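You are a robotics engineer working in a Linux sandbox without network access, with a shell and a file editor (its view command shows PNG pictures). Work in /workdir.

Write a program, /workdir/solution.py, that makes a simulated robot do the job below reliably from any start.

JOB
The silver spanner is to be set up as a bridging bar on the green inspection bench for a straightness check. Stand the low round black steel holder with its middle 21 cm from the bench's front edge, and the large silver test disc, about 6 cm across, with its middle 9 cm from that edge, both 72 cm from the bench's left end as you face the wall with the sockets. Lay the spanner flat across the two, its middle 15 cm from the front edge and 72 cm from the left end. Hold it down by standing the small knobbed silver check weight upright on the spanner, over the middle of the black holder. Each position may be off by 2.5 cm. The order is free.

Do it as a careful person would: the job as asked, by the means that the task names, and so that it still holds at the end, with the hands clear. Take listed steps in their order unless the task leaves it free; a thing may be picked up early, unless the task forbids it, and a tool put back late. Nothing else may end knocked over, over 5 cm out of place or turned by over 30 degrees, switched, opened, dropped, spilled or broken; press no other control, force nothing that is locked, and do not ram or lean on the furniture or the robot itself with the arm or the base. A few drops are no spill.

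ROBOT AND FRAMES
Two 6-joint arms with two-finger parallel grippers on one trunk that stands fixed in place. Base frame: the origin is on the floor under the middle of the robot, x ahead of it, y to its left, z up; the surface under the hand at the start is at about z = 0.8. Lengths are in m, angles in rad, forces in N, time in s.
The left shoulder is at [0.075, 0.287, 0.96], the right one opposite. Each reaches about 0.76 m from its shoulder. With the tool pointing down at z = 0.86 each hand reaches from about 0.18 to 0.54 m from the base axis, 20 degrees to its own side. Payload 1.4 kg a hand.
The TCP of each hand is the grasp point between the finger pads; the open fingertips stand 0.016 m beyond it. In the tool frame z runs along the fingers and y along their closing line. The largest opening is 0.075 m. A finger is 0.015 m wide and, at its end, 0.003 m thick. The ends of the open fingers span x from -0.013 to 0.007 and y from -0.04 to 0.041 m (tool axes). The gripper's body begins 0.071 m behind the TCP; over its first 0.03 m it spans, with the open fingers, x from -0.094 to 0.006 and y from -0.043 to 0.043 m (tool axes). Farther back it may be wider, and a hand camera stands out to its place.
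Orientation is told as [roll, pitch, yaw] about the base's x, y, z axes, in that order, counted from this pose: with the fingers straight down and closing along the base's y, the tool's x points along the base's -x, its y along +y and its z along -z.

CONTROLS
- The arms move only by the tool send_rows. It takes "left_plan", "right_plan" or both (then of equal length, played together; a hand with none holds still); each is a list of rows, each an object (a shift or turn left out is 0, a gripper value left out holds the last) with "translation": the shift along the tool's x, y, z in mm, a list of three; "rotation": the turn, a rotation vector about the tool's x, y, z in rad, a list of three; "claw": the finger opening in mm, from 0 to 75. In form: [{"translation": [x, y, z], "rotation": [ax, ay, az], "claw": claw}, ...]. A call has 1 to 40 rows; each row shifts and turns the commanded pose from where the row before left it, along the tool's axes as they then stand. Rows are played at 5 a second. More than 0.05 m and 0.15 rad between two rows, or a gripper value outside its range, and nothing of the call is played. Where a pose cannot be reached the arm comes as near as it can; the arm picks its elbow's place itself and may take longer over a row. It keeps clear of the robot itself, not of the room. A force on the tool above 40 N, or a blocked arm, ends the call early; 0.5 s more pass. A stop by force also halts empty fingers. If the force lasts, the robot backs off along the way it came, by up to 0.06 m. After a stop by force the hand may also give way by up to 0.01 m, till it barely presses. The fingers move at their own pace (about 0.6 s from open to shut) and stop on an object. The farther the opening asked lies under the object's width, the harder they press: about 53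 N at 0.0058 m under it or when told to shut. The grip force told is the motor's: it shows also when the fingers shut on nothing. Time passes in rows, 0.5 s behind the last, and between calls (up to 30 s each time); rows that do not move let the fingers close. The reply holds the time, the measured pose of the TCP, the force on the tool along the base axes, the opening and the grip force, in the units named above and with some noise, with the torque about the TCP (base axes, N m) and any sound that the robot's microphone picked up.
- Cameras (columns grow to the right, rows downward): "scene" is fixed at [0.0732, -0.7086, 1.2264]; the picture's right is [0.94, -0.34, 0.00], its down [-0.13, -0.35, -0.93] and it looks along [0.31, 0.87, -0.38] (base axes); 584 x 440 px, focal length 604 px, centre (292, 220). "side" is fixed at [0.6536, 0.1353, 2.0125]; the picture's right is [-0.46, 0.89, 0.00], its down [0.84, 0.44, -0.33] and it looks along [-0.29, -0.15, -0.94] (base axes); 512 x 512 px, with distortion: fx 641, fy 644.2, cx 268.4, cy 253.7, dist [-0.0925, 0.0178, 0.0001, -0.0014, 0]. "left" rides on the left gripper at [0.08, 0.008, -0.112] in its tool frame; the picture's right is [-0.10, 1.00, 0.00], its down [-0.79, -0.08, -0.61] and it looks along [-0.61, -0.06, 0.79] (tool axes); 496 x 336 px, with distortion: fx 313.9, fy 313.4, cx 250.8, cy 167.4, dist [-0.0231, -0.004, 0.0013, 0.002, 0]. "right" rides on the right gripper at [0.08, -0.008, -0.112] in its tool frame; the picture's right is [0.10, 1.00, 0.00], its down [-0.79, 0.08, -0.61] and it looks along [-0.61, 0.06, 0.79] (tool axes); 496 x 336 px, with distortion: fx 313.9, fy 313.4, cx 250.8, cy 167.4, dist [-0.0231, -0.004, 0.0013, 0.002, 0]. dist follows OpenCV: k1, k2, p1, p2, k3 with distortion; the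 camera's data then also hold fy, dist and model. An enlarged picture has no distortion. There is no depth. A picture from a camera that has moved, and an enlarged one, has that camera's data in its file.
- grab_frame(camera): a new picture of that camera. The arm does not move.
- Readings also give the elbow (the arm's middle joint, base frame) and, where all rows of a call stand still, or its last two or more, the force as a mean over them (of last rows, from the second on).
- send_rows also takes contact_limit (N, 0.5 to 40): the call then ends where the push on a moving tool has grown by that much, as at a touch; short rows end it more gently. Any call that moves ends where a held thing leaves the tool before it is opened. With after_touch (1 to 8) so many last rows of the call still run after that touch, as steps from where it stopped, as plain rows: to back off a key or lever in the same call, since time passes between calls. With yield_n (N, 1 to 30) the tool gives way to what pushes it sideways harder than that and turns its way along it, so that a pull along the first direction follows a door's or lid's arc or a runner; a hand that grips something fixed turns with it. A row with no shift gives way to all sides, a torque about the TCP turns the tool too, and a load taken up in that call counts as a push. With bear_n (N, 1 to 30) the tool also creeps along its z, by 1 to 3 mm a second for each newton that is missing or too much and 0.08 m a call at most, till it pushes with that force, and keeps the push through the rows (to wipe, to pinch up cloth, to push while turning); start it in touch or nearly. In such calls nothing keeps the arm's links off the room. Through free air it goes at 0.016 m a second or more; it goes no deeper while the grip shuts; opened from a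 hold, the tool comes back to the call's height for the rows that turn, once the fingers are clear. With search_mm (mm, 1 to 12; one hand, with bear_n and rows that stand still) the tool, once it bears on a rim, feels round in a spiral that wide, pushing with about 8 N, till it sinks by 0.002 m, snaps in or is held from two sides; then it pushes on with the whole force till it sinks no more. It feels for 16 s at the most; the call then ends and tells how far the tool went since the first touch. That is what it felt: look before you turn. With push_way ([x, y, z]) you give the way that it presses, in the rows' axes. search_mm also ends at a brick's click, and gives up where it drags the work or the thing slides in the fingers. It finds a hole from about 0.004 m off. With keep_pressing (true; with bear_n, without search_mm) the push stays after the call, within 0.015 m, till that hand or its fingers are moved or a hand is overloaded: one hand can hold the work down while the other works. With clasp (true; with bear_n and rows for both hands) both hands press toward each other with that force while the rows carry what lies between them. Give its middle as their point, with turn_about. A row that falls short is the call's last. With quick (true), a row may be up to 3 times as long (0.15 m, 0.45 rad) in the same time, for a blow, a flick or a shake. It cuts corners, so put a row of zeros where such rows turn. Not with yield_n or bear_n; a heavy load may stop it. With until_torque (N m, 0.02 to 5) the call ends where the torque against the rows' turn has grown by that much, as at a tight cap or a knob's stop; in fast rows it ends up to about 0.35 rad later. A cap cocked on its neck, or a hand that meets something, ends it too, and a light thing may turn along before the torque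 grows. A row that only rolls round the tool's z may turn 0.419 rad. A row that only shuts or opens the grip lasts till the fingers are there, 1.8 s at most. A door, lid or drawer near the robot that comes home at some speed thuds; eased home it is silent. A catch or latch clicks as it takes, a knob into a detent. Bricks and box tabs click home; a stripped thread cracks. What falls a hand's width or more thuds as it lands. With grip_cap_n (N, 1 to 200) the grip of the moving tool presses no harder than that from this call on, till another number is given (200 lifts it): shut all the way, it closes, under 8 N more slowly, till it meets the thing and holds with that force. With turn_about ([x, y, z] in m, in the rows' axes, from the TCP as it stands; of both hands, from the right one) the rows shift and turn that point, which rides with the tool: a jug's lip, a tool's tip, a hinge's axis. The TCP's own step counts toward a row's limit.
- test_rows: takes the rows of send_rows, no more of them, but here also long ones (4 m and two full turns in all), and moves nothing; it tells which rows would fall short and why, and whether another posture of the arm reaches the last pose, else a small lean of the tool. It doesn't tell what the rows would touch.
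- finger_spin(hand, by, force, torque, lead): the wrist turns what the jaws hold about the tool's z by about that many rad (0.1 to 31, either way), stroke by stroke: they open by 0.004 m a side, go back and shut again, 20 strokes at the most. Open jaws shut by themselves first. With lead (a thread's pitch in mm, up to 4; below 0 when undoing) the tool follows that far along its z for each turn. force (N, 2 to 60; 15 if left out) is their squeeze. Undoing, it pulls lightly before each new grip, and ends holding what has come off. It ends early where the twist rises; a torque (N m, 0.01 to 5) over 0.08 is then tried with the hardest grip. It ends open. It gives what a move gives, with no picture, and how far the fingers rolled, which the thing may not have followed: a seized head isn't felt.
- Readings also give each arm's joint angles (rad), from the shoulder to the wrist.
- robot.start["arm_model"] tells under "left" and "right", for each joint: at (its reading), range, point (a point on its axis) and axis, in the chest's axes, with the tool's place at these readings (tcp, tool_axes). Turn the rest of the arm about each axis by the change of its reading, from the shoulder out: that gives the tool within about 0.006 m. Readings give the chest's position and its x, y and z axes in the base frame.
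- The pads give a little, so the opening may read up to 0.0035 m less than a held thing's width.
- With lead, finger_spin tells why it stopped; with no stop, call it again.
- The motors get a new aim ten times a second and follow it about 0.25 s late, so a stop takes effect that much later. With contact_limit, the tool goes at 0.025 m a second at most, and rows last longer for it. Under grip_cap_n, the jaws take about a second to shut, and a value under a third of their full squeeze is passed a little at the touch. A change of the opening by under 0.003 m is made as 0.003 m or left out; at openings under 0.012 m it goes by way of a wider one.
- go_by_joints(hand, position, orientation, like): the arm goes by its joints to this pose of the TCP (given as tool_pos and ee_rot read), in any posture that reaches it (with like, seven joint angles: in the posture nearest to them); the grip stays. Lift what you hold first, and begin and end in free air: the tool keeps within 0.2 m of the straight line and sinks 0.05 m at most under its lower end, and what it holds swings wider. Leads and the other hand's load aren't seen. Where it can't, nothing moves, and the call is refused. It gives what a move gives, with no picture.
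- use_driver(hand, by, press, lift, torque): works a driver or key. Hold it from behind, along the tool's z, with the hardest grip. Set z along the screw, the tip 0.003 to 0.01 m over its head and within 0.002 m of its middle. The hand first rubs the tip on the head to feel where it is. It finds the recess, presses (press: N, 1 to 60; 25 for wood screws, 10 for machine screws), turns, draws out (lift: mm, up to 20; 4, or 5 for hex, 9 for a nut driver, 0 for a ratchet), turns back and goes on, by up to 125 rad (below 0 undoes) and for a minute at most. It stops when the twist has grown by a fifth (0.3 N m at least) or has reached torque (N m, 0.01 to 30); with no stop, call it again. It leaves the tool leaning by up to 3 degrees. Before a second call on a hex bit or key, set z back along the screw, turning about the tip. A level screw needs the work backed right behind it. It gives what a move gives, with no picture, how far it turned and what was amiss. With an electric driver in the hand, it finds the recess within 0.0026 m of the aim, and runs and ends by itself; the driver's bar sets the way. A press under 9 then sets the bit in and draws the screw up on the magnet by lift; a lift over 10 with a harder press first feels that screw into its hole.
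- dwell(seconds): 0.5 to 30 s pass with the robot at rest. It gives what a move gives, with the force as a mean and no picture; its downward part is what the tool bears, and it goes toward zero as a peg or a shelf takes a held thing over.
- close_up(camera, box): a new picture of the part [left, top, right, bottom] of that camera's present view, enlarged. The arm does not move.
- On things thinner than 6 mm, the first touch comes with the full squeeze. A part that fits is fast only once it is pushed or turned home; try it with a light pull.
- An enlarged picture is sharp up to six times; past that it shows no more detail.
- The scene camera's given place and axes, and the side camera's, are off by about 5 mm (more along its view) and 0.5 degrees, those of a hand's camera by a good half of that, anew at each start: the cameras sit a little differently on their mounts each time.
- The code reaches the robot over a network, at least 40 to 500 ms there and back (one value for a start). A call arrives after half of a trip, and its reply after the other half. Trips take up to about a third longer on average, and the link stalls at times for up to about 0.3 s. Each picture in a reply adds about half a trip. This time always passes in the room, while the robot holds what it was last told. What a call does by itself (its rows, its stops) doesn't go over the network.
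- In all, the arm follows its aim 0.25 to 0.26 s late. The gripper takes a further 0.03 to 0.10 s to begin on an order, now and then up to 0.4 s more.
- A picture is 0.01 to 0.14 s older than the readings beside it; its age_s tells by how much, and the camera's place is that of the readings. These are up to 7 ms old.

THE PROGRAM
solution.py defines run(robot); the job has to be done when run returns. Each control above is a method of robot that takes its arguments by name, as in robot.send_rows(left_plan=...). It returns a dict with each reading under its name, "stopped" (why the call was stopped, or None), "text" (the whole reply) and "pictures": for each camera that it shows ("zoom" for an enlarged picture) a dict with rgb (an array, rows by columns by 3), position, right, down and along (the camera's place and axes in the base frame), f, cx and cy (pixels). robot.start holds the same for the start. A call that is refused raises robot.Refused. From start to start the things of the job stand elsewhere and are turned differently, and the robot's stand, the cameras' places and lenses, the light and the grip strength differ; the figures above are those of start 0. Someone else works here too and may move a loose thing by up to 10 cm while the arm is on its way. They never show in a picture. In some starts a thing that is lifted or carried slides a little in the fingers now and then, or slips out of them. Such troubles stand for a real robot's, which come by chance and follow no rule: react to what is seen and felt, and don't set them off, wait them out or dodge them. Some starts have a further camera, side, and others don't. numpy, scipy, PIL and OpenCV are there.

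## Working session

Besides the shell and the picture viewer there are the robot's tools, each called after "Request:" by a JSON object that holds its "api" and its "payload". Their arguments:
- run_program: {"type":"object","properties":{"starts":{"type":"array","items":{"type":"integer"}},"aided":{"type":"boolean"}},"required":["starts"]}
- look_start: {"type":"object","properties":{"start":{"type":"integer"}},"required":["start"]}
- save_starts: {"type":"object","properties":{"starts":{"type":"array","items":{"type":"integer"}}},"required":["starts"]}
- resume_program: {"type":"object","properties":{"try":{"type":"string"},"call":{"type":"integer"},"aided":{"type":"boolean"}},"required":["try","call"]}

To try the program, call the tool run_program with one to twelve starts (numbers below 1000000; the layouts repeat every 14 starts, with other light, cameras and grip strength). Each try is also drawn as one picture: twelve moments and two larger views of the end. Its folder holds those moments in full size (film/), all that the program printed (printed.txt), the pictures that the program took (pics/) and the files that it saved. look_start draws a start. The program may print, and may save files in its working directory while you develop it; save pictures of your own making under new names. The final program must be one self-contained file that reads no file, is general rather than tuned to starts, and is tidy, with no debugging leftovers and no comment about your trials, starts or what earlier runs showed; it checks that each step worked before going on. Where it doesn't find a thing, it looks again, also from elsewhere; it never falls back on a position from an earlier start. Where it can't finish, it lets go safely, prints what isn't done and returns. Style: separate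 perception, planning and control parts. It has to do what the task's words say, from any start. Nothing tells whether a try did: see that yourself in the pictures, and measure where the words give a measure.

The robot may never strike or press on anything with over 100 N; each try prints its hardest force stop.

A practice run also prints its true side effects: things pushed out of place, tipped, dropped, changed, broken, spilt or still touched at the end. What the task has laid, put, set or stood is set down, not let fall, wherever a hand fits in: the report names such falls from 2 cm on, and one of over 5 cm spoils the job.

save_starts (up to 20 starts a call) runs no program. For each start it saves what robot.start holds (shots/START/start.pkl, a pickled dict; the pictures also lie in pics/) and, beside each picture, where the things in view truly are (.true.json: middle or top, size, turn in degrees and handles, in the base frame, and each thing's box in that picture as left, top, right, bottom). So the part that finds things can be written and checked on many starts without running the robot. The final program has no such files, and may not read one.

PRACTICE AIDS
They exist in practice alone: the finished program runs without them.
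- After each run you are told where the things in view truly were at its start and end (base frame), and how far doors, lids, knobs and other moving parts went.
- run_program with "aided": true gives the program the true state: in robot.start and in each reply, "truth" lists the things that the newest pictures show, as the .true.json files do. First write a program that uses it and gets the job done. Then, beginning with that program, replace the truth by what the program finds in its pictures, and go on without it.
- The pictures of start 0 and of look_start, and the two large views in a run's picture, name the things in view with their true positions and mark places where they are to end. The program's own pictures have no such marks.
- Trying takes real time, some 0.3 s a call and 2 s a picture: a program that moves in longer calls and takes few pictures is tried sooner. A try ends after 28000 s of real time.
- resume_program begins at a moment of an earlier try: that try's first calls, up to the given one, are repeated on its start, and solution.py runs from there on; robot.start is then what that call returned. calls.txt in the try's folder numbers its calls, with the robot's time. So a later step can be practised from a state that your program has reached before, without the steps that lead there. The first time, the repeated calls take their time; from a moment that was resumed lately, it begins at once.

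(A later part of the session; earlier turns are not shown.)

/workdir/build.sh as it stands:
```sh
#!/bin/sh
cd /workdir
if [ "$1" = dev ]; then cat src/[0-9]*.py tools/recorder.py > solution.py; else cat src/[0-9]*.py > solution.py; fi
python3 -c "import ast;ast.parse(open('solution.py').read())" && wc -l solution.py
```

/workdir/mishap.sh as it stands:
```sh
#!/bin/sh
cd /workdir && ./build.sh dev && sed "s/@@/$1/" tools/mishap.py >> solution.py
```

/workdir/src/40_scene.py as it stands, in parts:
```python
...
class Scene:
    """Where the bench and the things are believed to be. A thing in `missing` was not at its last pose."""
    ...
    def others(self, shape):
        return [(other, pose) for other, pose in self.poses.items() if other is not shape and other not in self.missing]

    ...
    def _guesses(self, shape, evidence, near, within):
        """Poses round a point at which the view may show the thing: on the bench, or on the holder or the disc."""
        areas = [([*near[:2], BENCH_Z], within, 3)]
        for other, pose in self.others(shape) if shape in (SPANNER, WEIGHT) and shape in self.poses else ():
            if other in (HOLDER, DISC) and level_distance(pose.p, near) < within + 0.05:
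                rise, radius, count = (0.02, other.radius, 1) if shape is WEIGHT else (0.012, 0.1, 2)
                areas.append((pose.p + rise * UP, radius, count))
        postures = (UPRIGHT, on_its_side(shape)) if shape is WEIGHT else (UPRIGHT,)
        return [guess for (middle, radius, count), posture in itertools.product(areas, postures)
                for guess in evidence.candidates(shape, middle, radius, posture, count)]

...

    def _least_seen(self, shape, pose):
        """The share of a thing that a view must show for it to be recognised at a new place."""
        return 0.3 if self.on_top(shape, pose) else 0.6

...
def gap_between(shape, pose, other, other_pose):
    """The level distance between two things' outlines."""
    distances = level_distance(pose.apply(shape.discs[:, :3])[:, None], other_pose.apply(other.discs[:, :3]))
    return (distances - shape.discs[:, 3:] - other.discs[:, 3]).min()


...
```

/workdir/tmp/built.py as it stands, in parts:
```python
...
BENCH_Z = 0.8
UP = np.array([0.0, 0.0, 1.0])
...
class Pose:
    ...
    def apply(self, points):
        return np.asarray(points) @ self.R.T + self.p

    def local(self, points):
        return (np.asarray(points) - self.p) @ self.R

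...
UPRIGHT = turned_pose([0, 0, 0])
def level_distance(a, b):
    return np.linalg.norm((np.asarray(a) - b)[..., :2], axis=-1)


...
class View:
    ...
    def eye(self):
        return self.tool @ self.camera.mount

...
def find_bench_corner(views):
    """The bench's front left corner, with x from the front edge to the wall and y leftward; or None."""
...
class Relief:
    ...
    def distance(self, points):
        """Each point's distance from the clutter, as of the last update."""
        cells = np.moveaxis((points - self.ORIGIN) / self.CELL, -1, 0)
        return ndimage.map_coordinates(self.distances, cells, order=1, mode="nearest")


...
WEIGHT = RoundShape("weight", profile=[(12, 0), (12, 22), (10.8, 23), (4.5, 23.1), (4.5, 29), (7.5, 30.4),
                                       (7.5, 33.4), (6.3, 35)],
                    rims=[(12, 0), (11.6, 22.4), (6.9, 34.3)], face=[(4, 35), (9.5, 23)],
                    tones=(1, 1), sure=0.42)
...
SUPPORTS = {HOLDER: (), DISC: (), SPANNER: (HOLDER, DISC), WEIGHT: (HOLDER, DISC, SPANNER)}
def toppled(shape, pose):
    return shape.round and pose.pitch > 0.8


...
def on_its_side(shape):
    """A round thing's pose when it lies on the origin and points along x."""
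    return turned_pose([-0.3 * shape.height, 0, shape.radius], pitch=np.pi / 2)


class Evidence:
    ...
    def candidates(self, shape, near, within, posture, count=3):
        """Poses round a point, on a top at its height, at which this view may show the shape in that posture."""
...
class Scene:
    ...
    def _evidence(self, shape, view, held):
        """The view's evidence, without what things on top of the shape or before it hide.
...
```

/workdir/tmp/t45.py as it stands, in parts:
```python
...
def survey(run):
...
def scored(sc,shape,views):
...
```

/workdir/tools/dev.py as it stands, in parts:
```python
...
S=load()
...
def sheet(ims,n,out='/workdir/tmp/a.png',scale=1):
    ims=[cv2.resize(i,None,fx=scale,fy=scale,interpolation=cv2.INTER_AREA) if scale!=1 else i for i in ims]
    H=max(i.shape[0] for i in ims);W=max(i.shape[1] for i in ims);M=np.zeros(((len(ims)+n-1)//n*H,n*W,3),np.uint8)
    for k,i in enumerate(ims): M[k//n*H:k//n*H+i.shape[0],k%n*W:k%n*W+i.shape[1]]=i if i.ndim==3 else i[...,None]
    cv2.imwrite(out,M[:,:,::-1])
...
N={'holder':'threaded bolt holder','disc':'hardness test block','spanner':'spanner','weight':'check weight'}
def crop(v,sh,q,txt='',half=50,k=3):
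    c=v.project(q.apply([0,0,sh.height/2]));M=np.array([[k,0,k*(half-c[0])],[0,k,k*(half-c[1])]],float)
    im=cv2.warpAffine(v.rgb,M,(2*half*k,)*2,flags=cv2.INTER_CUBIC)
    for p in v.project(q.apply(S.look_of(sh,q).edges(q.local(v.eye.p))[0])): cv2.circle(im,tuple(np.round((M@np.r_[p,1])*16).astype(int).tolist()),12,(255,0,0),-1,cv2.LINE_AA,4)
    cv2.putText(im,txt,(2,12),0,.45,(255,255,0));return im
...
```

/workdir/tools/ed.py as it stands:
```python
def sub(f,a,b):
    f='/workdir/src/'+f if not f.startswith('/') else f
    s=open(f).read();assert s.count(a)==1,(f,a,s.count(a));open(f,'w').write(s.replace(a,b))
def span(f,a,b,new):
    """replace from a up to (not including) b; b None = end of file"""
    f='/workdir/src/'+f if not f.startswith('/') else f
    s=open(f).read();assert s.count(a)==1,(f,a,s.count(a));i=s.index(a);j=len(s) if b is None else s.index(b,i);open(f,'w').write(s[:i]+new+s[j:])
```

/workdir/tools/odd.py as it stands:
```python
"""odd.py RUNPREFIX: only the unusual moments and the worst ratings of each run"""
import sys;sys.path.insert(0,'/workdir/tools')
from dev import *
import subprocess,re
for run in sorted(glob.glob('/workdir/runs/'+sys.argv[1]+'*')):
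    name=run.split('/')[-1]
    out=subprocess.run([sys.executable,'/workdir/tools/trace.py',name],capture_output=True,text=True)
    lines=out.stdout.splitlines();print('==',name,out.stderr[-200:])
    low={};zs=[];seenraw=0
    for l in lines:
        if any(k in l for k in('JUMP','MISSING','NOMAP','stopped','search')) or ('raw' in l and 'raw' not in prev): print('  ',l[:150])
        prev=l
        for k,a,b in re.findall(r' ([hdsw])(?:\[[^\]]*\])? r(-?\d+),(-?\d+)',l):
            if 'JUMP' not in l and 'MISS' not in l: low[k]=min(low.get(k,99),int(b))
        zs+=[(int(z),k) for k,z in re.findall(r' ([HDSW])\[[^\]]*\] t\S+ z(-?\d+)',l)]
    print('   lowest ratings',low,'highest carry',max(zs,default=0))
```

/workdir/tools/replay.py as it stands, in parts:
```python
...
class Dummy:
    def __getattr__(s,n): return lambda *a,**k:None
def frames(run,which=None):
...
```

```bash
cd /workdir; PYTHONPATH=tools python3 - <<'E'
from ed import *
span('40_scene.py','''        areas = [([*near[:2], BENCH_Z], within, 3)]''','''    def _least_seen(''','''        areas, handled = [([*near[:2], BENCH_Z], within, 3)], shape in self.poses
        for other, pose in self.others(shape):
            if handled and other.round and other in SUPPORTS[shape] and level_distance(pose.p, near) < within + 0.05:
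                rise, radius, count = (0.02, other.radius, 1) if shape is WEIGHT else (0.012, 0.1, 2)
                areas.append((pose.p + rise * UP, radius, count))
        postures = (UPRIGHT, on_its_side(shape)) if handled and shape is WEIGHT else (UPRIGHT,)
        return [guess for (middle, radius, count), posture in itertools.product(areas, postures)
                for guess in evidence.candidates(shape, middle, radius, posture, count)]

    def _plausibility(self, shape, pose):
        """0 off the bench or inside another thing, and less than 1 for a known thing that turns up in the clutter."""
        on_bench = self.corner.local(pose.p)
        overlaps = any(gap_between(shape, pose, other, its) < -0.004 and abs(pose.p[2] - its.p[2]) < 0.003
                       for other, its in self.others(shape))
        if overlaps or not on_bench[0] > 0 > on_bench[1]:
            return 0.0
        foot = np.array([[*pose.p[:2], BENCH_Z]])
        return 0.7 if shape in self.poses and self.relief.distance(foot)[0] < 0.003 else 1.0

    def _rating(self, shape, evidence, pose, slack=0.0008):
        rating, seen = evidence.rating(shape, pose, slack, on_bench=pose.p[2] < BENCH_Z + 0.003)
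        return rating * self._plausibility(shape, pose), seen

''')
sub('40_scene.py','areas, handled = [([*near[:2], BENCH_Z], within, 3)], shape in self.poses','areas, known = [([*near[:2], BENCH_Z], within, 3)], shape in self.poses')
sub('40_scene.py','if handled and other.round','if known and other.round')
sub('40_scene.py','if handled and shape is WEIGHT','if known and shape is WEIGHT')
sub('40_scene.py','''        """Poses round a point at which the view may show the thing: on the bench, or on the holder or the disc."""''','''        """Poses round a point at which the view may show the thing.

        At first sight it stands on the bench; later it may also be on the holder or the disc, or toppled.
        """''')
sub('/workdir/tools/replay.py','''    def __getattr__(s,n)''','''    def distance(s,p): return np.ones(len(p))
    def __getattr__(s,n)''')
E
cat > tmp/t46.py <<'E'
import sys;sys.path.insert(0,'/workdir/tmp');sys.path.insert(0,'/workdir/tools')
from t45 import *
runs=sorted(glob.glob('/workdir/runs/019*')+glob.glob('/workdir/runs/02[01]*'))
for run in runs[int(sys.argv[1])::2]:
    V,T=survey(run);t=time.time();sc=S.Scene(None,S.find_bench_corner(V),V);t=time.time()-t
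    errs=[round(1000*float(S.level_distance(sc.poses[s].p,T[N[s.name]]['centre']))) for s in S.SHAPES]
    pl=[sc._plausibility(s,sc.poses[s]) for s in S.SHAPES];w=sc.poses[S.WEIGHT];sc.missing={S.WEIGHT}
    o=scored(sc,S.WEIGHT,V);bad=max([x for x in o if S.level_distance(x[1].p,w.p)>.03],key=lambda x:x[0],default=(0,w))
    b=T['inspection bench front']['top'];xs,ys=np.meshgrid(np.arange(b[0]-.11,b[0]+.2,.005),np.arange(b[1]-.3,b[1]+.35,.005))
    unk=(sc.relief.distance(np.stack([xs,ys,0*xs+.8],-1).reshape(-1,3))<.003).mean()
    print(run[14:],'%.0fs'%t,errs,pl,'phantom %.2f@%.2f,%.2f'%(bad[0],*bad[1].p[:2]),'unknown share of work area %.3f'%unk,flush=True)
E
(python3 tmp/t46.py 0 > tmp/o0.txt 2>&1 &  python3 tmp/t46.py 1 > tmp/o1.txt 2>&1; wait); sort tmp/o0.txt tmp/o1.txt
```

```text
019_start22 16s [0, 1, 1, 0] [1.0, 1.0, 1.0, 1.0] phantom 0.26@0.62,0.33 unknown share of work area 0.004
019_start27 15s [1, 1, 0, 1] [1.0, 1.0, 1.0, 1.0] phantom 0.26@0.64,0.33 unknown share of work area 0.006
019_start28 15s [3, 2, 3, 2] [1.0, 1.0, 1.0, 1.0] phantom 0.38@0.64,0.36 unknown share of work area 0.007
019_start29 15s [2, 2, 2, 1] [1.0, 1.0, 1.0, 1.0] phantom 0.30@0.69,0.41 unknown share of work area 0.005
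019_start30 16s [0, 1, 1, 2] [1.0, 1.0, 1.0, 1.0] phantom 0.32@0.69,0.33 unknown share of work area 0.004
019_start31 15s [7, 6, 4, 7] [1.0, 1.0, 1.0, 1.0] phantom 0.28@0.61,-0.33 unknown share of work area 0.002
020_start32 15s [1, 1, 2, 2] [1.0, 1.0, 1.0, 1.0] phantom 0.27@0.60,0.40 unknown share of work area 0.005
020_start33 16s [3, 2, 2, 3] [1.0, 1.0, 1.0, 1.0] phantom 0.29@0.63,0.41 unknown share of work area 0.004
020_start34 16s [3, 4, 5, 5] [1.0, 1.0, 1.0, 1.0] phantom 0.34@0.65,0.36 unknown share of work area 0.001
020_start35 15s [2, 1, 1, 3] [1.0, 1.0, 1.0, 1.0] phantom 0.31@0.64,0.36 unknown share of work area 0.004
020_start36 16s [0, 1, 1, 1] [1.0, 1.0, 1.0, 1.0] phantom 0.25@0.62,0.33 unknown share of work area 0.004
020_start37 14s [3, 1, 2, 3] [1.0, 1.0, 1.0, 1.0] phantom 0.30@0.59,0.38 unknown share of work area 0.006
020_start38 14s [0, 2, 1, 2] [1.0, 1.0, 1.0, 1.0] phantom 0.29@0.69,0.38 unknown share of work area 0.002
020_start39 15s [1, 0, 3, 2] [1.0, 1.0, 1.0, 1.0] phantom 0.29@0.69,0.38 unknown share of work area 0.004
020_start40 15s [2, 2, 2, 2] [1.0, 1.0, 1.0, 1.0] phantom 0.28@0.65,-0.25 unknown share of work area 0.004
020_start41 15s [2, 2, 0, 1] [1.0, 1.0, 1.0, 1.0] phantom 0.28@0.64,0.33 unknown share of work area 0.004
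021_start42 15s [3, 3, 3, 3] [1.0, 1.0, 1.0, 1.0] phantom 0.36@0.64,0.36 unknown share of work area 0.006
021_start43 14s [3, 1, 2, 1] [1.0, 1.0, 1.0, 1.0] phantom 0.28@0.61,-0.29 unknown share of work area 0.005
021_start44 16s [1, 0, 1, 2] [1.0, 1.0, 1.0, 1.0] phantom 0.30@0.60,0.36 unknown share of work area 0.003
021_start47 16s [2, 3, 3, 4] [1.0, 1.0, 1.0, 1.0] phantom 0.25@0.66,-0.38 unknown share of work area 0.003
```

```bash
cd /workdir; cat > tmp/t46.py <<'E'
import sys;sys.path.insert(0,'/workdir/tmp');sys.path.insert(0,'/workdir/tools')
from t45 import *
runs=[glob.glob('/workdir/runs/*'+r)[0] for r in ('019_start28','019_start30','020_start34','020_start35','021_start42','020_start37')]
for run in runs[int(sys.argv[1])::2]:
    V,T=survey(run);sc=S.Scene(None,S.find_bench_corner(V),V)
    def room(s,p): q=p.apply(s.discs[:,:3]);q[:,2]=.8;return round(1000*float((sc.relief.distance(q)-s.discs[:,3]).min()))
    w=sc.poses[S.WEIGHT];sc.missing={S.WEIGHT}
    o=sorted([x for x in scored(sc,S.WEIGHT,V) if S.level_distance(x[1].p,w.p)>.03],key=lambda x:-x[0])
    print(run[14:],[room(s,sc.poses[s]) for s in S.SHAPES],['%.2f@%.2f,%.2f room %d'%(b[0],*b[1].p[:2],room(S.WEIGHT,b[1])) for b in o[:5]],flush=True)
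    b=o[0][1];ims=[crop(v,S.WEIGHT,b,'%.2f'%sc._rating(S.WEIGHT,sc._evidence(S.WEIGHT,v,None),b)[0],30,4) for v in V if np.linalg.norm(v.eye.p-b.p)<.5 and sc._rating(S.WEIGHT,sc._evidence(S.WEIGHT,v,None),b)[1]>.6]
    if '28' in run: sheet(ims,4)
E
(python3 tmp/t46.py 0 > tmp/o0.txt 2>&1 &  python3 tmp/t46.py 1 > tmp/o1.txt 2>&1; wait); sort tmp/o0.txt tmp/o1.txt
```

```text
019_start28 [4, 5, 39, 163] ['0.38@0.64,0.36 room -10', '0.38@0.64,0.36 room -11', '0.32@0.64,0.32 room -10', '0.32@0.64,0.32 room -11', '0.28@0.55,-0.33 room -7']
019_start30 [7, 4, 92, 226] ['0.32@0.69,0.33 room -9', '0.28@0.60,0.36 room -9', '0.27@0.60,0.36 room -8', '0.26@0.58,0.47 room -5', '0.26@0.58,0.47 room -4']
020_start34 [5, 5, 75, 244] ['0.34@0.65,0.36 room -12', '0.32@0.65,0.36 room -12', '0.27@0.66,-0.44 room -8', '0.25@0.65,0.33 room -7', '0.25@0.63,0.52 room -11']
020_start35 [4, 4, 135, 323] ['0.31@0.64,0.36 room -10', '0.25@0.55,0.36 room -8', '0.24@0.56,-0.34 room -8', '0.24@0.55,0.36 room -8', '0.24@0.56,-0.43 room -9']
020_start37 [7, 4, 187, 277] ['0.30@0.59,0.38 room -12', '0.30@0.69,0.38 room -8', '0.27@0.59,0.38 room -9', '0.27@0.68,0.35 room -7', '0.24@0.55,-0.38 room 0']
021_start42 [4, 4, 45, 165] ['0.36@0.64,0.36 room -9', '0.36@0.64,0.36 room -10', '0.31@0.64,0.32 room -9', '0.22@0.55,0.35 room -11', '0.19@0.54,0.32 room -2']
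```

View /workdir/tmp/a.png

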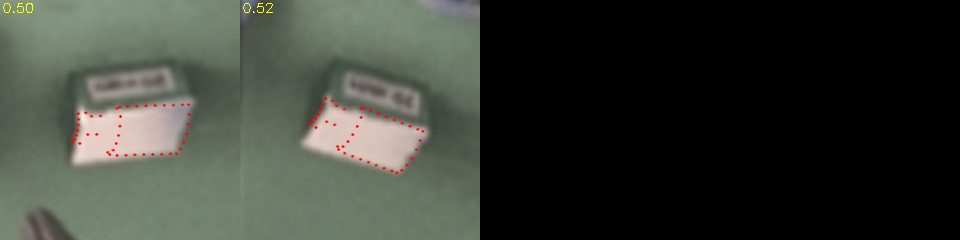

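```bash
cd /workdir; PYTHONPATH=tools python3 - <<'E'
from ed import *
sub('40_scene.py','''        foot = np.array([[*pose.p[:2], BENCH_Z]])
        return 0.7 if shape in self.poses and self.relief.distance(foot)[0] < 0.003 else 1.0
''','''        spots = pose.apply(shape.discs[:, :3]) * [1, 1, 0] + BENCH_Z * UP
        return 0.7 if shape in self.poses and (self.relief.distance(spots) < shape.discs[:, 3] - 0.005).any() else 1.0
''')
E
(python3 tmp/t46.py 0 > tmp/o0.txt 2>&1 &  python3 tmp/t46.py 1 > tmp/o1.txt 2>&1; wait); sort tmp/o0.txt tmp/o1.txt | cut -c1-130
for g in '01[2-5]*' '01[789]*'; do (timeout 550 python3 tmp/t33.py "$g" 2>&1 | grep -v "^[a-z]*\(True\|False\)" | grep -v "MISSING d0" | cut -c1-170 > "tmp/p_$(echo $g | tr -dc 0-9).txt") & done; wait; cat tmp/p_0*.txt;  python3 tools/odd.py 021_start4[347] | cut -c1-150
```

```text
019_start28 [4, 5, 39, 163] ['0.27@0.64,0.36 room -10', '0.26@0.64,0.36 room -11', '0.26@0.55,-0.30 room -5', '0.24@0.55,-0.35 roo
019_start30 [7, 4, 92, 226] ['0.26@0.58,0.47 room -4', '0.23@0.69,0.33 room -9', '0.22@0.61,0.33 room -12', '0.22@0.61,0.34 room -
020_start34 [5, 5, 75, 244] ['0.24@0.66,-0.35 room -3', '0.24@0.65,0.36 room -12', '0.23@0.65,0.36 room -12', '0.23@0.66,-0.37 roo
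020_start35 [4, 4, 135, 323] ['0.22@0.56,-0.41 room -4', '0.22@0.64,0.36 room -10', '0.17@0.56,-0.34 room -8', '0.17@0.56,-0.43 ro
020_start37 [7, 4, 187, 277] ['0.24@0.55,-0.38 room 0', '0.21@0.69,0.38 room -8', '0.19@0.59,0.38 room -9', '0.19@0.68,0.35 room -
021_start42 [4, 4, 45, 165] ['0.25@0.64,0.36 room -9', '0.25@0.64,0.36 room -10', '0.22@0.64,0.32 room -9', '0.19@0.54,0.32 room -
012_start9 101 ['run', 'carry'] holder focus seen d142 err [-0.3  2.   0. ] was [137.1 -33.3   0. ] r ['0.31/1.0', '0.32/1.0'] old 0.32/1.0
013_start10 122 ['move', 'inspect'] holder focus seen d3 err [-0.2  1.1  0. ] was [ 1.7 -1.4  0. ] r ['0.50/0.5', '0.43/0.5'] old 0.43/0.5
014_start17 194 ['move', 'inspect'] holder focus seen d4 err [ 3.2 -2.6  0. ] was [ 6.7 -0.4  0. ] r ['0.59/0.5', '0.47/0.5'] old 0.47/0.5
017_start20 283 ['_bad_carry', 'carry'] spanner  seen d5 err [ 5.3 -2.8  1.4] was [ 4.6 -7.8  1.4] r ['0.48/0.9', '0.59/0.8'] old 0.59/0.8
018_start22 221 ['move', 'inspect'] holder focus seen d33 err [ 0.5 -0.2  0. ] was [-18.5 -27.6   0. ] r ['0.02/0.5', '0.06/0.5'] old 0.06/0.5
018_start22 221 ['move', 'inspect'] weight focus seen d24 err [-0.8  0.6 -0.5] was [-1.7  2.8 23.8] r ['0.05/1.0', '0.52/1.0'] old 0.09/1.0
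018_start25 190 ['move', 'inspect'] holder focus seen d3 err [ 2.  -0.5  0. ] was [0.7 2.6 0. ] r ['0.52/0.3', '0.37/0.3'] old 0.37/0.3
== 021_start43 
   206 r inspect map h[-2 1 0] r0,10,55/0.3 JUMP14 d[-1 2 0] r55,56,54/0.9 s[-1 0 1] r24,79,79/1.0 JUMP7 w[-1 2 -0] r41,64,62/1.0
   lowest ratings {'h': 69, 'd': 50, 's': 73, 'w': 43} highest carry (36, 'W')
== 021_start44 
   238 r inspect map h[1 -1 0] r-2,6,47/0.3 JUMP24 d[-2 0 0] r54,59,60/0.9 s[0 -0 1] r4,24,69/1.0 JUMP13 w[-1 0 -0] r3,58,58/1.0 JUMP18
   288 405 r carry/settle 3 cmd [ 4.1  0.5 21.5] got [ 3.5  1.6 19.4] F [0 0 0] w 0.0 stopped in row 3 (right hand): the held thing left the tool; the
   lowest ratings {'h': 61, 'w': 38, 'd': 58, 's': 65} highest carry (36, 'W')
== 021_start47 
   92 r reach NOMAP d[-0 -0 0] r67,89,85/0.9
   154 190 r carry/settle 4 cmd [ 2.8  1.4 35. ] got [ 1.2  1.3 21.8] F [-2 -2 -2] w 0.0 stopped in row 4 (right hand): the held thing left the tool; 
   232 r inspect map h[-10 -16 0] r4,6,39/0.3 MISSING d[2 -1 0] r71,72,64/0.9 s[3 -1 2] r-0,41,75/1.0 JUMP15 w[2 -0 -0] r-6,64,62/1.0 JUMP18
   238 r inspect map h[-10 -16 0] r0/0.2 MISSING w[2 -0 -0] r0,0/1.0 MISSING
   241 r search_near map h[-10 -16 0] MISSING w[2 -0 -0] MISSING
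   244 r search_near map h[-10 -16 0] MISSING w[2 -0 -0] MISSING
   247 r search_near map h[-10 -16 0] MISSING w[2 -0 -0] MISSING
   250 r search_near map h[4 1 0] JUMP22 w[3 0 -0]
   268 r check_hold  raw[3 -1 4]t0 W[3 -2 1] t1/1 z32 r2,68/0.7
   lowest ratings {'h': 70, 'd': 73, 's': 70, 'w': 55} highest carry (39, 'S')
```

```bash
cd /workdir; cp -r src bak/src_h; ./mishap.sh D
```

```text
1957 solution.py
```

Request:
{"api": "run_program", "payload": {"starts": [42,49], "aided": true}}

```text
start 42: the program ran to its end; ended at 497 s after 375 calls; force stops 0; side effects: none; picture: runs/022_start42/film.png
truly, at the start (base frame, m): threaded bolt holder middle [0.573, -0.055, 0.809], turned -36.0 degrees; inspection bench front top [0.37, -0.05, 0.8], turned -90.0 degrees; hardness test block middle [0.496, -0.141, 0.807], turned -96.0 degrees; spanner middle [0.475, 0.092, 0.804], turned 0.0 degrees; check weight middle [0.369, -0.214, 0.818], turned 127.0 degrees; m-twenty-four gauged nut middle [0.63, -0.145, 0.855], turned -90.0 degrees; sorting tray middle [0.62, -0.34, 0.815], turned -90.0 degrees; m-twenty gauged nut middle [0.63, -0.07, 0.854], turned -90.0 degrees; m-sixteen test stud middle [0.64, 0.113, 0.933], turned -90.0 degrees; m-sixteen gauged nut middle [0.63, 0.005, 0.853], turned -90.0 degrees; m-sixteen test stud middle [0.64, 0.183, 0.933], turned -90.0 degrees; m-sixteen test stud middle [0.64, 0.253, 0.933], turned -90.0 degrees; stud rack middle [0.64, 0.183, 0.834], turned -90.0 degrees; bare steel zero plate middle [0.56, 0.338, 0.807], turned -83.0 degrees
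truly, at the end (base frame, m): threaded bolt holder middle [0.443, -0.053, 0.809], turned -26.0 degrees; inspection bench front top [0.37, -0.05, 0.8], turned -90.0 degrees; hardness test block middle [0.321, -0.049, 0.807], turned -72.0 degrees; spanner middle [0.377, -0.05, 0.82], turned -1.0 degrees; check weight middle [0.442, -0.051, 0.841], turned 69.0 degrees; torque wrench head middle [0.3, -0.756, 0.807], turned to 0.0 degrees (shut 0.0, open 14.0); bare steel zero plate middle [0.56, 0.338, 0.807], turned -83.0 degrees; m-sixteen hex bolt middle [0.62, -0.53, 0.813], turned -170.0 degrees; sorting tray middle [0.62, -0.53, 0.815], turned -90.0 degrees; sorting tray middle [0.62, -0.34, 0.815], turned -90.0 degrees; m-twelve hex bolt middle [0.585, -0.697, 0.808], turned 97.0 degrees; m-sixteen test stud middle [0.64, 0.253, 0.933], turned -90.0 degrees
truly, parts that move: torque wrench head turns from 0 (shut) to 14 (open) degrees: 0 at the start, 0 to 0 on the way, 0 at the end; demagnetiser power switch turns from 0 (shut) to 90 (open) degrees: 0 at the start, 0 to 0 on the way, 0 at the end; coating thickness gauge zero button slides from 0 (shut) to 4 (open) mm: -0 at the start, -0 to -0 on the way, -0 at the end; coating thickness gauge power switch turns from 0 (shut) to 90 (open) degrees: 0 at the start, 0 to 0 on the way, 0 at the end; torque checker power switch turns from 0 (shut) to 90 (open) degrees: 0 at the start, 0 to 0 on the way, 0 at the end
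mishap D at [ 0.442 -0.076  0.8  ] call 194
mishap; looking again
The bridging bar is set up.

start 49: the program ran to its end; ended at 481 s after 389 calls; force stops 0; side effects: none; picture: runs/022_start49/film.png
truly, at the start (base frame, m): threaded bolt holder middle [0.54, 0.006, 0.809], turned -35.0 degrees; inspection bench front top [0.37, -0.1, 0.8], turned -90.0 degrees; hardness test block middle [0.568, -0.15, 0.807], turned 176.0 degrees; spanner middle [0.379, 0.101, 0.804], turned 0.0 degrees; check weight middle [0.255, -0.129, 0.818], turned 20.0 degrees; m-twenty-four gauged nut middle [0.63, -0.195, 0.855], turned -90.0 degrees; m-twenty gauged nut middle [0.63, -0.12, 0.854], turned -90.0 degrees; m-sixteen test stud middle [0.64, 0.119, 0.933], turned -90.0 degrees; m-sixteen gauged nut middle [0.63, -0.045, 0.853], turned -90.0 degrees; m-sixteen test stud middle [0.64, 0.189, 0.933], turned -90.0 degrees; m-sixteen test stud middle [0.64, 0.259, 0.933], turned -90.0 degrees; stud rack middle [0.64, 0.189, 0.834], turned -90.0 degrees; sorting tray middle [0.62, -0.39, 0.815], turned -90.0 degrees; bare steel zero plate middle [0.56, 0.344, 0.807], turned -83.0 degrees
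truly, at the end (base frame, m): threaded bolt holder middle [0.447, -0.104, 0.809], turned -34.0 degrees; inspection bench front top [0.37, -0.1, 0.8], turned -90.0 degrees; hardness test block middle [0.323, -0.097, 0.807], turned -134.0 degrees; spanner middle [0.384, -0.099, 0.82], turned -3.0 degrees; check weight middle [0.449, -0.103, 0.841], turned -81.0 degrees; m-sixteen hex nut middle [0.572, 0.509, 0.81], turned -54.0 degrees; m-sixteen hex nut middle [0.572, 0.571, 0.81], turned -38.0 degrees; bare steel zero plate middle [0.56, 0.344, 0.807], turned -83.0 degrees; sample tray middle [0.6, 0.509, 0.812], turned -90.0 degrees; sorting tray middle [0.62, -0.39, 0.815], turned -90.0 degrees; m-sixteen hex nut middle [0.628, 0.509, 0.81], turned -67.0 degrees; torque wrench head middle [0.3, -0.806, 0.807], turned to 0.0 degrees (shut 0.0, open 14.0); m-sixteen hex nut middle [0.628, 0.571, 0.81], turned -81.0 degrees; m-sixteen hex bolt middle [0.62, -0.58, 0.813], turned -170.0 degrees; sorting tray middle [0.62, -0.58, 0.815], turned -90.0 degrees; gauge block middle [0.64, 0.344, 0.81], turned -90.0 degrees
truly, parts that move: torque wrench head turns from 0 (shut) to 14 (open) degrees: 0 at the start, 0 to 0 on the way, 0 at the end; coating thickness gauge power switch turns from 0 (shut) to 90 (open) degrees: 0 at the start, 0 to 0 on the way, 0 at the end; coating thickness gauge zero button slides from 0 (shut) to 4 (open) mm: -0 at the start, -0 to -0 on the way, -0 at the end; torque checker power switch turns from 0 (shut) to 90 (open) degrees: 0 at the start, 0 to 0 on the way, 0 at the end; torque checker clear button slides from 0 (shut) to 4 (open) mm: -0 at the start, -0 to -0 on the way, -0 at the end
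the holder is not where it was seen; looking again
mishap D at [ 0.447 -0.132  0.801] call 205
mishap; looking again
The bridging bar is set up.
```

```bash
cd /workdir
diff -r src bak/src_h && ./mishap.sh AABC
```

```text
1957 solution.py
```

Request:
{"api": "run_program", "payload": {"starts": [50,51,52,53,54,55], "aided": true}}

```text
start 50: the program ran to its end; ended at 457 s after 328 calls; force stops 0; side effects: none; picture: runs/023_start50/film.png
truly, at the start (base frame, m): threaded bolt holder middle [0.563, -0.121, 0.809], turned -4.0 degrees; inspection bench front top [0.42, -0.1, 0.8], turned -90.0 degrees; hardness test block middle [0.554, -0.205, 0.807], turned -7.0 degrees; spanner middle [0.494, 0.126, 0.804], turned 0.0 degrees; check weight middle [0.331, -0.163, 0.818], turned 125.0 degrees; m-twenty-four gauged nut middle [0.68, -0.195, 0.855], turned -90.0 degrees; m-twenty gauged nut middle [0.68, -0.12, 0.854], turned -90.0 degrees; sorting tray middle [0.67, -0.39, 0.815], turned -90.0 degrees; m-sixteen gauged nut middle [0.68, -0.045, 0.853], turned -90.0 degrees; m-sixteen test stud middle [0.71, 0.09, 0.933], turned -90.0 degrees
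truly, at the end (base frame, m): threaded bolt holder middle [0.498, -0.099, 0.809], turned -5.0 degrees; inspection bench front top [0.42, -0.1, 0.8], turned -90.0 degrees; hardness test block middle [0.37, -0.1, 0.807], turned 1.0 degrees; spanner middle [0.433, -0.099, 0.82], turned 2.0 degrees; check weight middle [0.498, -0.099, 0.841], turned 172.0 degrees; m-sixteen hex nut middle [0.642, 0.48, 0.81], turned -54.0 degrees; m-sixteen hex nut middle [0.642, 0.542, 0.81], turned -38.0 degrees; m-sixteen hex nut middle [0.642, 0.418, 0.81], turned -67.0 degrees; sample tray middle [0.67, 0.48, 0.812], turned -90.0 degrees; sorting tray middle [0.67, -0.39, 0.815], turned -90.0 degrees; bare steel zero plate middle [0.63, 0.315, 0.807], turned -83.0 degrees; m-sixteen hex bolt middle [0.67, -0.58, 0.813], turned -170.0 degrees
truly, parts that move: coating thickness gauge zero button slides from 0 (shut) to 4 (open) mm: -0 at the start, -0 to -0 on the way, -0 at the end; coating thickness gauge power switch turns from 0 (shut) to 90 (open) degrees: 0 at the start, 0 to 0 on the way, 0 at the end; torque checker power switch turns from 0 (shut) to 90 (open) degrees: 0 at the start, 0 to 0 on the way, 0 at the end
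mishap B at [ 0.484 -0.109  0.837] call 192
mishap; looking again
The bridging bar is set up.

start 51: the program ran to its end; ended at 408 s after 319 calls; force stops 0; side effects: none; picture: runs/023_start51/film.png
truly, at the start (base frame, m): threaded bolt holder middle [0.493, 0.012, 0.809], turned -142.0 degrees; inspection bench front top [0.37, -0.05, 0.8], turned -90.0 degrees; hardness test block middle [0.57, -0.205, 0.807], turned 179.0 degrees; spanner middle [0.341, 0.181, 0.804], turned 0.0 degrees; check weight middle [0.287, -0.146, 0.818], turned 106.0 degrees; m-twenty-four gauged nut middle [0.63, -0.145, 0.855], turned -90.0 degrees; m-twenty gauged nut middle [0.63, -0.07, 0.854], turned -90.0 degrees; m-sixteen gauged nut middle [0.63, 0.005, 0.853], turned -90.0 degrees; sorting tray middle [0.62, -0.34, 0.815], turned -90.0 degrees; m-sixteen test stud middle [0.68, 0.14, 0.933], turned -90.0 degrees; m-sixteen test stud middle [0.68, 0.21, 0.933], turned -90.0 degrees
truly, at the end (base frame, m): threaded bolt holder middle [0.445, -0.053, 0.809], turned -151.0 degrees; inspection bench front top [0.37, -0.05, 0.8], turned -90.0 degrees; hardness test block middle [0.326, -0.044, 0.807], turned -90.0 degrees; spanner middle [0.38, -0.045, 0.82], turned -4.0 degrees; check weight middle [0.444, -0.054, 0.841], turned 172.0 degrees; m-sixteen hex nut middle [0.612, 0.468, 0.81], turned -67.0 degrees; m-sixteen hex bolt middle [0.62, -0.53, 0.813], turned -170.0 degrees; sorting tray middle [0.62, -0.53, 0.815], turned -90.0 degrees; bare steel zero plate middle [0.6, 0.365, 0.807], turned -83.0 degrees; sorting tray middle [0.62, -0.34, 0.815], turned -90.0 degrees; sample tray middle [0.64, 0.53, 0.812], turned -90.0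 degrees; m-twelve hex bolt middle [0.585, -0.697, 0.808], turned 97.0 degrees
truly, parts that move: demagnetiser power switch turns from 0 (shut) to 90 (open) degrees: 0 at the start, 0 to 0 on the way, 0 at the end; coating thickness gauge zero button slides from 0 (shut) to 4 (open) mm: -0 at the start, -0 to -0 on the way, -0 at the end; torque checker power switch turns from 0 (shut) to 90 (open) degrees: 0 at the start, 0 to 0 on the way, 0 at the end; coating thickness gauge power switch turns from 0 (shut) to 90 (open) degrees: 0 at the start, 0 to 0 on the way, 0 at the end; torque checker clear button slides from 0 (shut) to 4 (open) mm: -0 at the start, -0 to -0 on the way, -0 at the end; torque checker hexagon turns from 0 (shut) to 12 (open) degrees: 0 at the start, 0 to 0 on the way, 0 at the end
mishap A at [ 0.35  -0.1    0.823] call 197
mishap; looking again
The bridging bar is set up.

start 52: the program ran to its end; ended at 711 s after 469 calls; force stops 0; side effects: none; picture: runs/023_start52/film.png
truly, at the start (base frame, m): threaded bolt holder middle [0.59, 0.043, 0.809], turned 77.0 degrees; inspection bench front top [0.42, -0.05, 0.8], turned -90.0 degrees; hardness test block middle [0.584, -0.12, 0.807], turned 44.0 degrees; spanner middle [0.447, 0.086, 0.804], turned 0.0 degrees; check weight middle [0.327, -0.181, 0.818], turned 114.0 degrees; m-sixteen test stud middle [0.69, 0.17, 0.933], turned -90.0 degrees; m-sixteen test stud middle [0.69, 0.24, 0.933], turned -90.0 degrees; m-sixteen gauged nut middle [0.68, 0.005, 0.853], turned -90.0 degrees; m-twenty-four gauged nut middle [0.68, -0.145, 0.855], turned -90.0 degrees; m-sixteen test stud middle [0.69, 0.31, 0.933], turned -90.0 degrees; m-twenty gauged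 nut middle [0.68, -0.07, 0.854], turned -90.0 degrees; stud rack middle [0.69, 0.24, 0.834], turned -90.0 degrees; bare steel zero plate middle [0.61, 0.395, 0.807], turned -83.0 degrees
truly, at the end (base frame, m): threaded bolt holder middle [0.495, -0.052, 0.809], turned 49.0 degrees; inspection bench front top [0.42, -0.05, 0.8], turned -90.0 degrees; hardness test block middle [0.372, -0.05, 0.807], turned 64.0 degrees; spanner middle [0.429, -0.05, 0.82], turned 1.0 degrees; check weight middle [0.496, -0.049, 0.841], turned 84.0 degrees; bare steel zero plate middle [0.61, 0.395, 0.807], turned -83.0 degrees; sample tray middle [0.65, 0.56, 0.812], turned -90.0 degrees; m-sixteen hex bolt middle [0.67, -0.53, 0.813], turned -170.0 degrees; sorting tray middle [0.67, -0.53, 0.815], turned -90.0 degrees
truly, parts that move: coating thickness gauge power switch turns from 0 (shut) to 90 (open) degrees: 0 at the start, 0 to 0 on the way, 0 at the end; coating thickness gauge zero button slides from 0 (shut) to 4 (open) mm: -0 at the start, -0 to -0 on the way, -0 at the end; torque checker power switch turns from 0 (shut) to 90 (open) degrees: 0 at the start, 0 to 0 on the way, 0 at the end; torque wrench head turns from 0 (shut) to 14 (open) degrees: 0 at the start, 0 to 0 on the way, 0 at the end
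mishap A at [ 0.369 -0.155  0.821] call 195
mishap; looking again
The bridging bar is set up.

start 53: the program ran to its end; ended at 351 s after 265 calls; force stops 0; side effects: none; picture: runs/023_start53/film.png
truly, at the start (base frame, m): threaded bolt holder middle [0.576, 0.012, 0.809], turned -169.0 degrees; inspection bench front top [0.42, -0.05, 0.8], turned -90.0 degrees; hardness test block middle [0.603, -0.1, 0.807], turned -2.0 degrees; spanner middle [0.385, 0.271, 0.804], turned 0.0 degrees; check weight middle [0.315, -0.154, 0.818], turned 134.0 degrees; m-sixteen test stud middle [0.69, 0.169, 0.933], turned -90.0 degrees; m-twenty-four gauged nut middle [0.68, -0.145, 0.855], turned -90.0 degrees; m-twenty gauged nut middle [0.68, -0.07, 0.854], turned -90.0 degrees; m-sixteen test stud middle [0.69, 0.239, 0.933], turned -90.0 degrees; m-sixteen gauged nut middle [0.68, 0.005, 0.853], turned -90.0 degrees; m-sixteen test stud middle [0.69, 0.309, 0.933], turned -90.0 degrees; stud rack middle [0.69, 0.239, 0.834], turned -90.0 degrees; bare steel zero plate middle [0.61, 0.394, 0.807], turned -83.0 degrees
truly, at the end (base frame, m): threaded bolt holder middle [0.495, -0.056, 0.809], turned -180.0 degrees; inspection bench front top [0.42, -0.05, 0.8], turned -90.0 degrees; hardness test block middle [0.37, -0.051, 0.807], turned 17.0 degrees; spanner middle [0.429, -0.052, 0.82], turned -1.0 degrees; check weight middle [0.493, -0.055, 0.841], turned 133.0 degrees; torque wrench head middle [0.35, -0.756, 0.807], turned to 0.0 degrees (shut 0.0, open 14.0); m-sixteen hex nut middle [0.622, 0.497, 0.81], turned -67.0 degrees; bare steel zero plate middle [0.61, 0.394, 0.807], turned -83.0 degrees; sample tray middle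 [0.65, 0.559, 0.812], turned -90.0 degrees; m-sixteen hex bolt middle [0.67, -0.53, 0.813], turned -170.0 degrees; sorting tray middle [0.67, -0.53, 0.815], turned -90.0 degrees; sorting tray middle [0.67, -0.34, 0.815], turned -90.0 degrees
truly, parts that move: torque wrench head turns from 0 (shut) to 14 (open) degrees: 0 at the start, 0 to 0 on the way, 0 at the end; demagnetiser power switch turns from 0 (shut) to 90 (open) degrees: 0 at the start, 0 to 0 on the way, 0 at the end; coating thickness gauge power switch turns from 0 (shut) to 90 (open) degrees: 0 at the start, 0 to 0 on the way, 0 at the end; coating thickness gauge zero button slides from 0 (shut) to 4 (open) mm: -0 at the start, -0 to -0 on the way, -0 at the end; torque checker power switch turns from 0 (shut) to 90 (open) degrees: 0 at the start, 0 to 0 on the way, 0 at the end; torque checker clear button slides from 0 (shut) to 4 (open) mm: -0 at the start, -0 to -0 on the way, -0 at the end
the spanner is not where it was seen; looking again
mishap C at [ 0.418 -0.04   0.83 ] call 185
mishap; looking again
The bridging bar is set up.

start 54: the program ran to its end; ended at 413 s after 321 calls; force stops 0; side effects: none; picture: runs/023_start54/film.png
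truly, at the start (base frame, m): threaded bolt holder middle [0.616, 0.066, 0.809], turned -81.0 degrees; inspection bench front top [0.47, 0.0, 0.8], turned -90.0 degrees; hardness test block middle [0.607, -0.102, 0.807], turned 66.0 degrees; spanner middle [0.462, 0.132, 0.804], turned 0.0 degrees; check weight middle [0.399, -0.159, 0.818], turned 67.0 degrees; m-sixteen test stud middle [0.74, 0.226, 0.933], turned -90.0 degrees; m-sixteen gauged nut middle [0.73, 0.055, 0.853], turned -90.0 degrees
truly, at the end (base frame, m): threaded bolt holder middle [0.544, -0.005, 0.809], turned -91.0 degrees; inspection bench front top [0.47, 0.0, 0.8], turned -90.0 degrees; hardness test block middle [0.421, 0.0, 0.807], turned 86.0 degrees; spanner middle [0.477, -0.002, 0.82], turned -2.0 degrees; check weight middle [0.546, -0.003, 0.841], turned -57.0 degrees; torque wrench head middle [0.4, -0.706, 0.807], turned to 0.0 degrees (shut 0.0, open 14.0); bare steel zero plate middle [0.66, 0.451, 0.807], turned -83.0 degrees
truly, parts that move: torque wrench head turns from 0 (shut) to 14 (open) degrees: 0 at the start, 0 to 0 on the way, 0 at the end; coating thickness gauge power switch turns from 0 (shut) to 90 (open) degrees: 0 at the start, 0 to 0 on the way, 0 at the end; coating thickness gauge zero button slides from 0 (shut) to 4 (open) mm: -0 at the start, -0 to -0 on the way, -0 at the end; torque checker power switch turns from 0 (shut) to 90 (open) degrees: 0 at the start, 0 to 0 on the way, 0 at the end; demagnetiser power switch turns from 0 (shut) to 90 (open) degrees: 0 at the start, 0 to 0 on the way, 0 at the end
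mishap A at [ 0.424 -0.137  0.82 ] call 196
mishap; looking again
The bridging bar is set up.

start 55: the program ran to its end; ended at 309 s after 232 calls; force stops 0; side effects: none; picture: runs/023_start55/film.png
truly, at the start (base frame, m): threaded bolt holder middle [0.573, -0.057, 0.809], turned -121.0 degrees; inspection bench front top [0.42, -0.1, 0.8], turned -90.0 degrees; hardness test block middle [0.546, -0.199, 0.807], turned -101.0 degrees; spanner middle [0.48, 0.057, 0.804], turned 0.0 degrees; check weight middle [0.388, -0.273, 0.818], turned 43.0 degrees; m-twenty-four gauged nut middle [0.68, -0.195, 0.855], turned -90.0 degrees; m-twenty gauged nut middle [0.68, -0.12, 0.854], turned -90.0 degrees; m-sixteen gauged nut middle [0.68, -0.045, 0.853], turned -90.0 degrees; sorting tray middle [0.67, -0.39, 0.815], turned -90.0 degrees
truly, at the end (base frame, m): threaded bolt holder middle [0.496, -0.103, 0.809], turned -122.0 degrees; inspection bench front top [0.42, -0.1, 0.8], turned -90.0 degrees; hardness test block middle [0.37, -0.101, 0.807], turned -94.0 degrees; spanner middle [0.429, -0.101, 0.82], turned 0.0 degrees; check weight middle [0.496, -0.102, 0.841], turned 49.0 degrees; sorting tray middle [0.67, -0.39, 0.815], turned -90.0 degrees; m-sixteen hex bolt middle [0.67, -0.58, 0.813], turned -170.0 degrees
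truly, parts that move: demagnetiser power switch turns from 0 (shut) to 90 (open) degrees: 0 at the start, 0 to 0 on the way, 0 at the end; coating thickness gauge power switch turns from 0 (shut) to 90 (open) degrees: 0 at the start, 0 to 0 on the way, 0 at the end; coating thickness gauge zero button slides from 0 (shut) to 4 (open) mm: -0 at the start, -0 to -0 on the way, -0 at the end; torque checker power switch turns from 0 (shut) to 90 (open) degrees: 0 at the start, 0 to 0 on the way, 0 at the end
mishap C at [ 0.415 -0.082  0.83 ] call 156
mishap; looking again
The bridging bar is set up.
```

```bash
cd /workdir && cat build.sh && ./build.sh && wc -l solution.py && awk 'length>120' solution.py | head && grep -n -i -E "open\(|pickle|truth|mishap|recorder|start ?[0-9]|trial|TODO|debug" solution.py | head -20
```

```text
#!/bin/sh
cd /workdir
if [ "$1" = dev ]; then cat src/[0-9]*.py tools/recorder.py > solution.py; else cat src/[0-9]*.py > solution.py; fi
python3 -c "import ast;ast.parse(open('solution.py').read())" && wc -l solution.py
1906 solution.py
1906 solution.py
```

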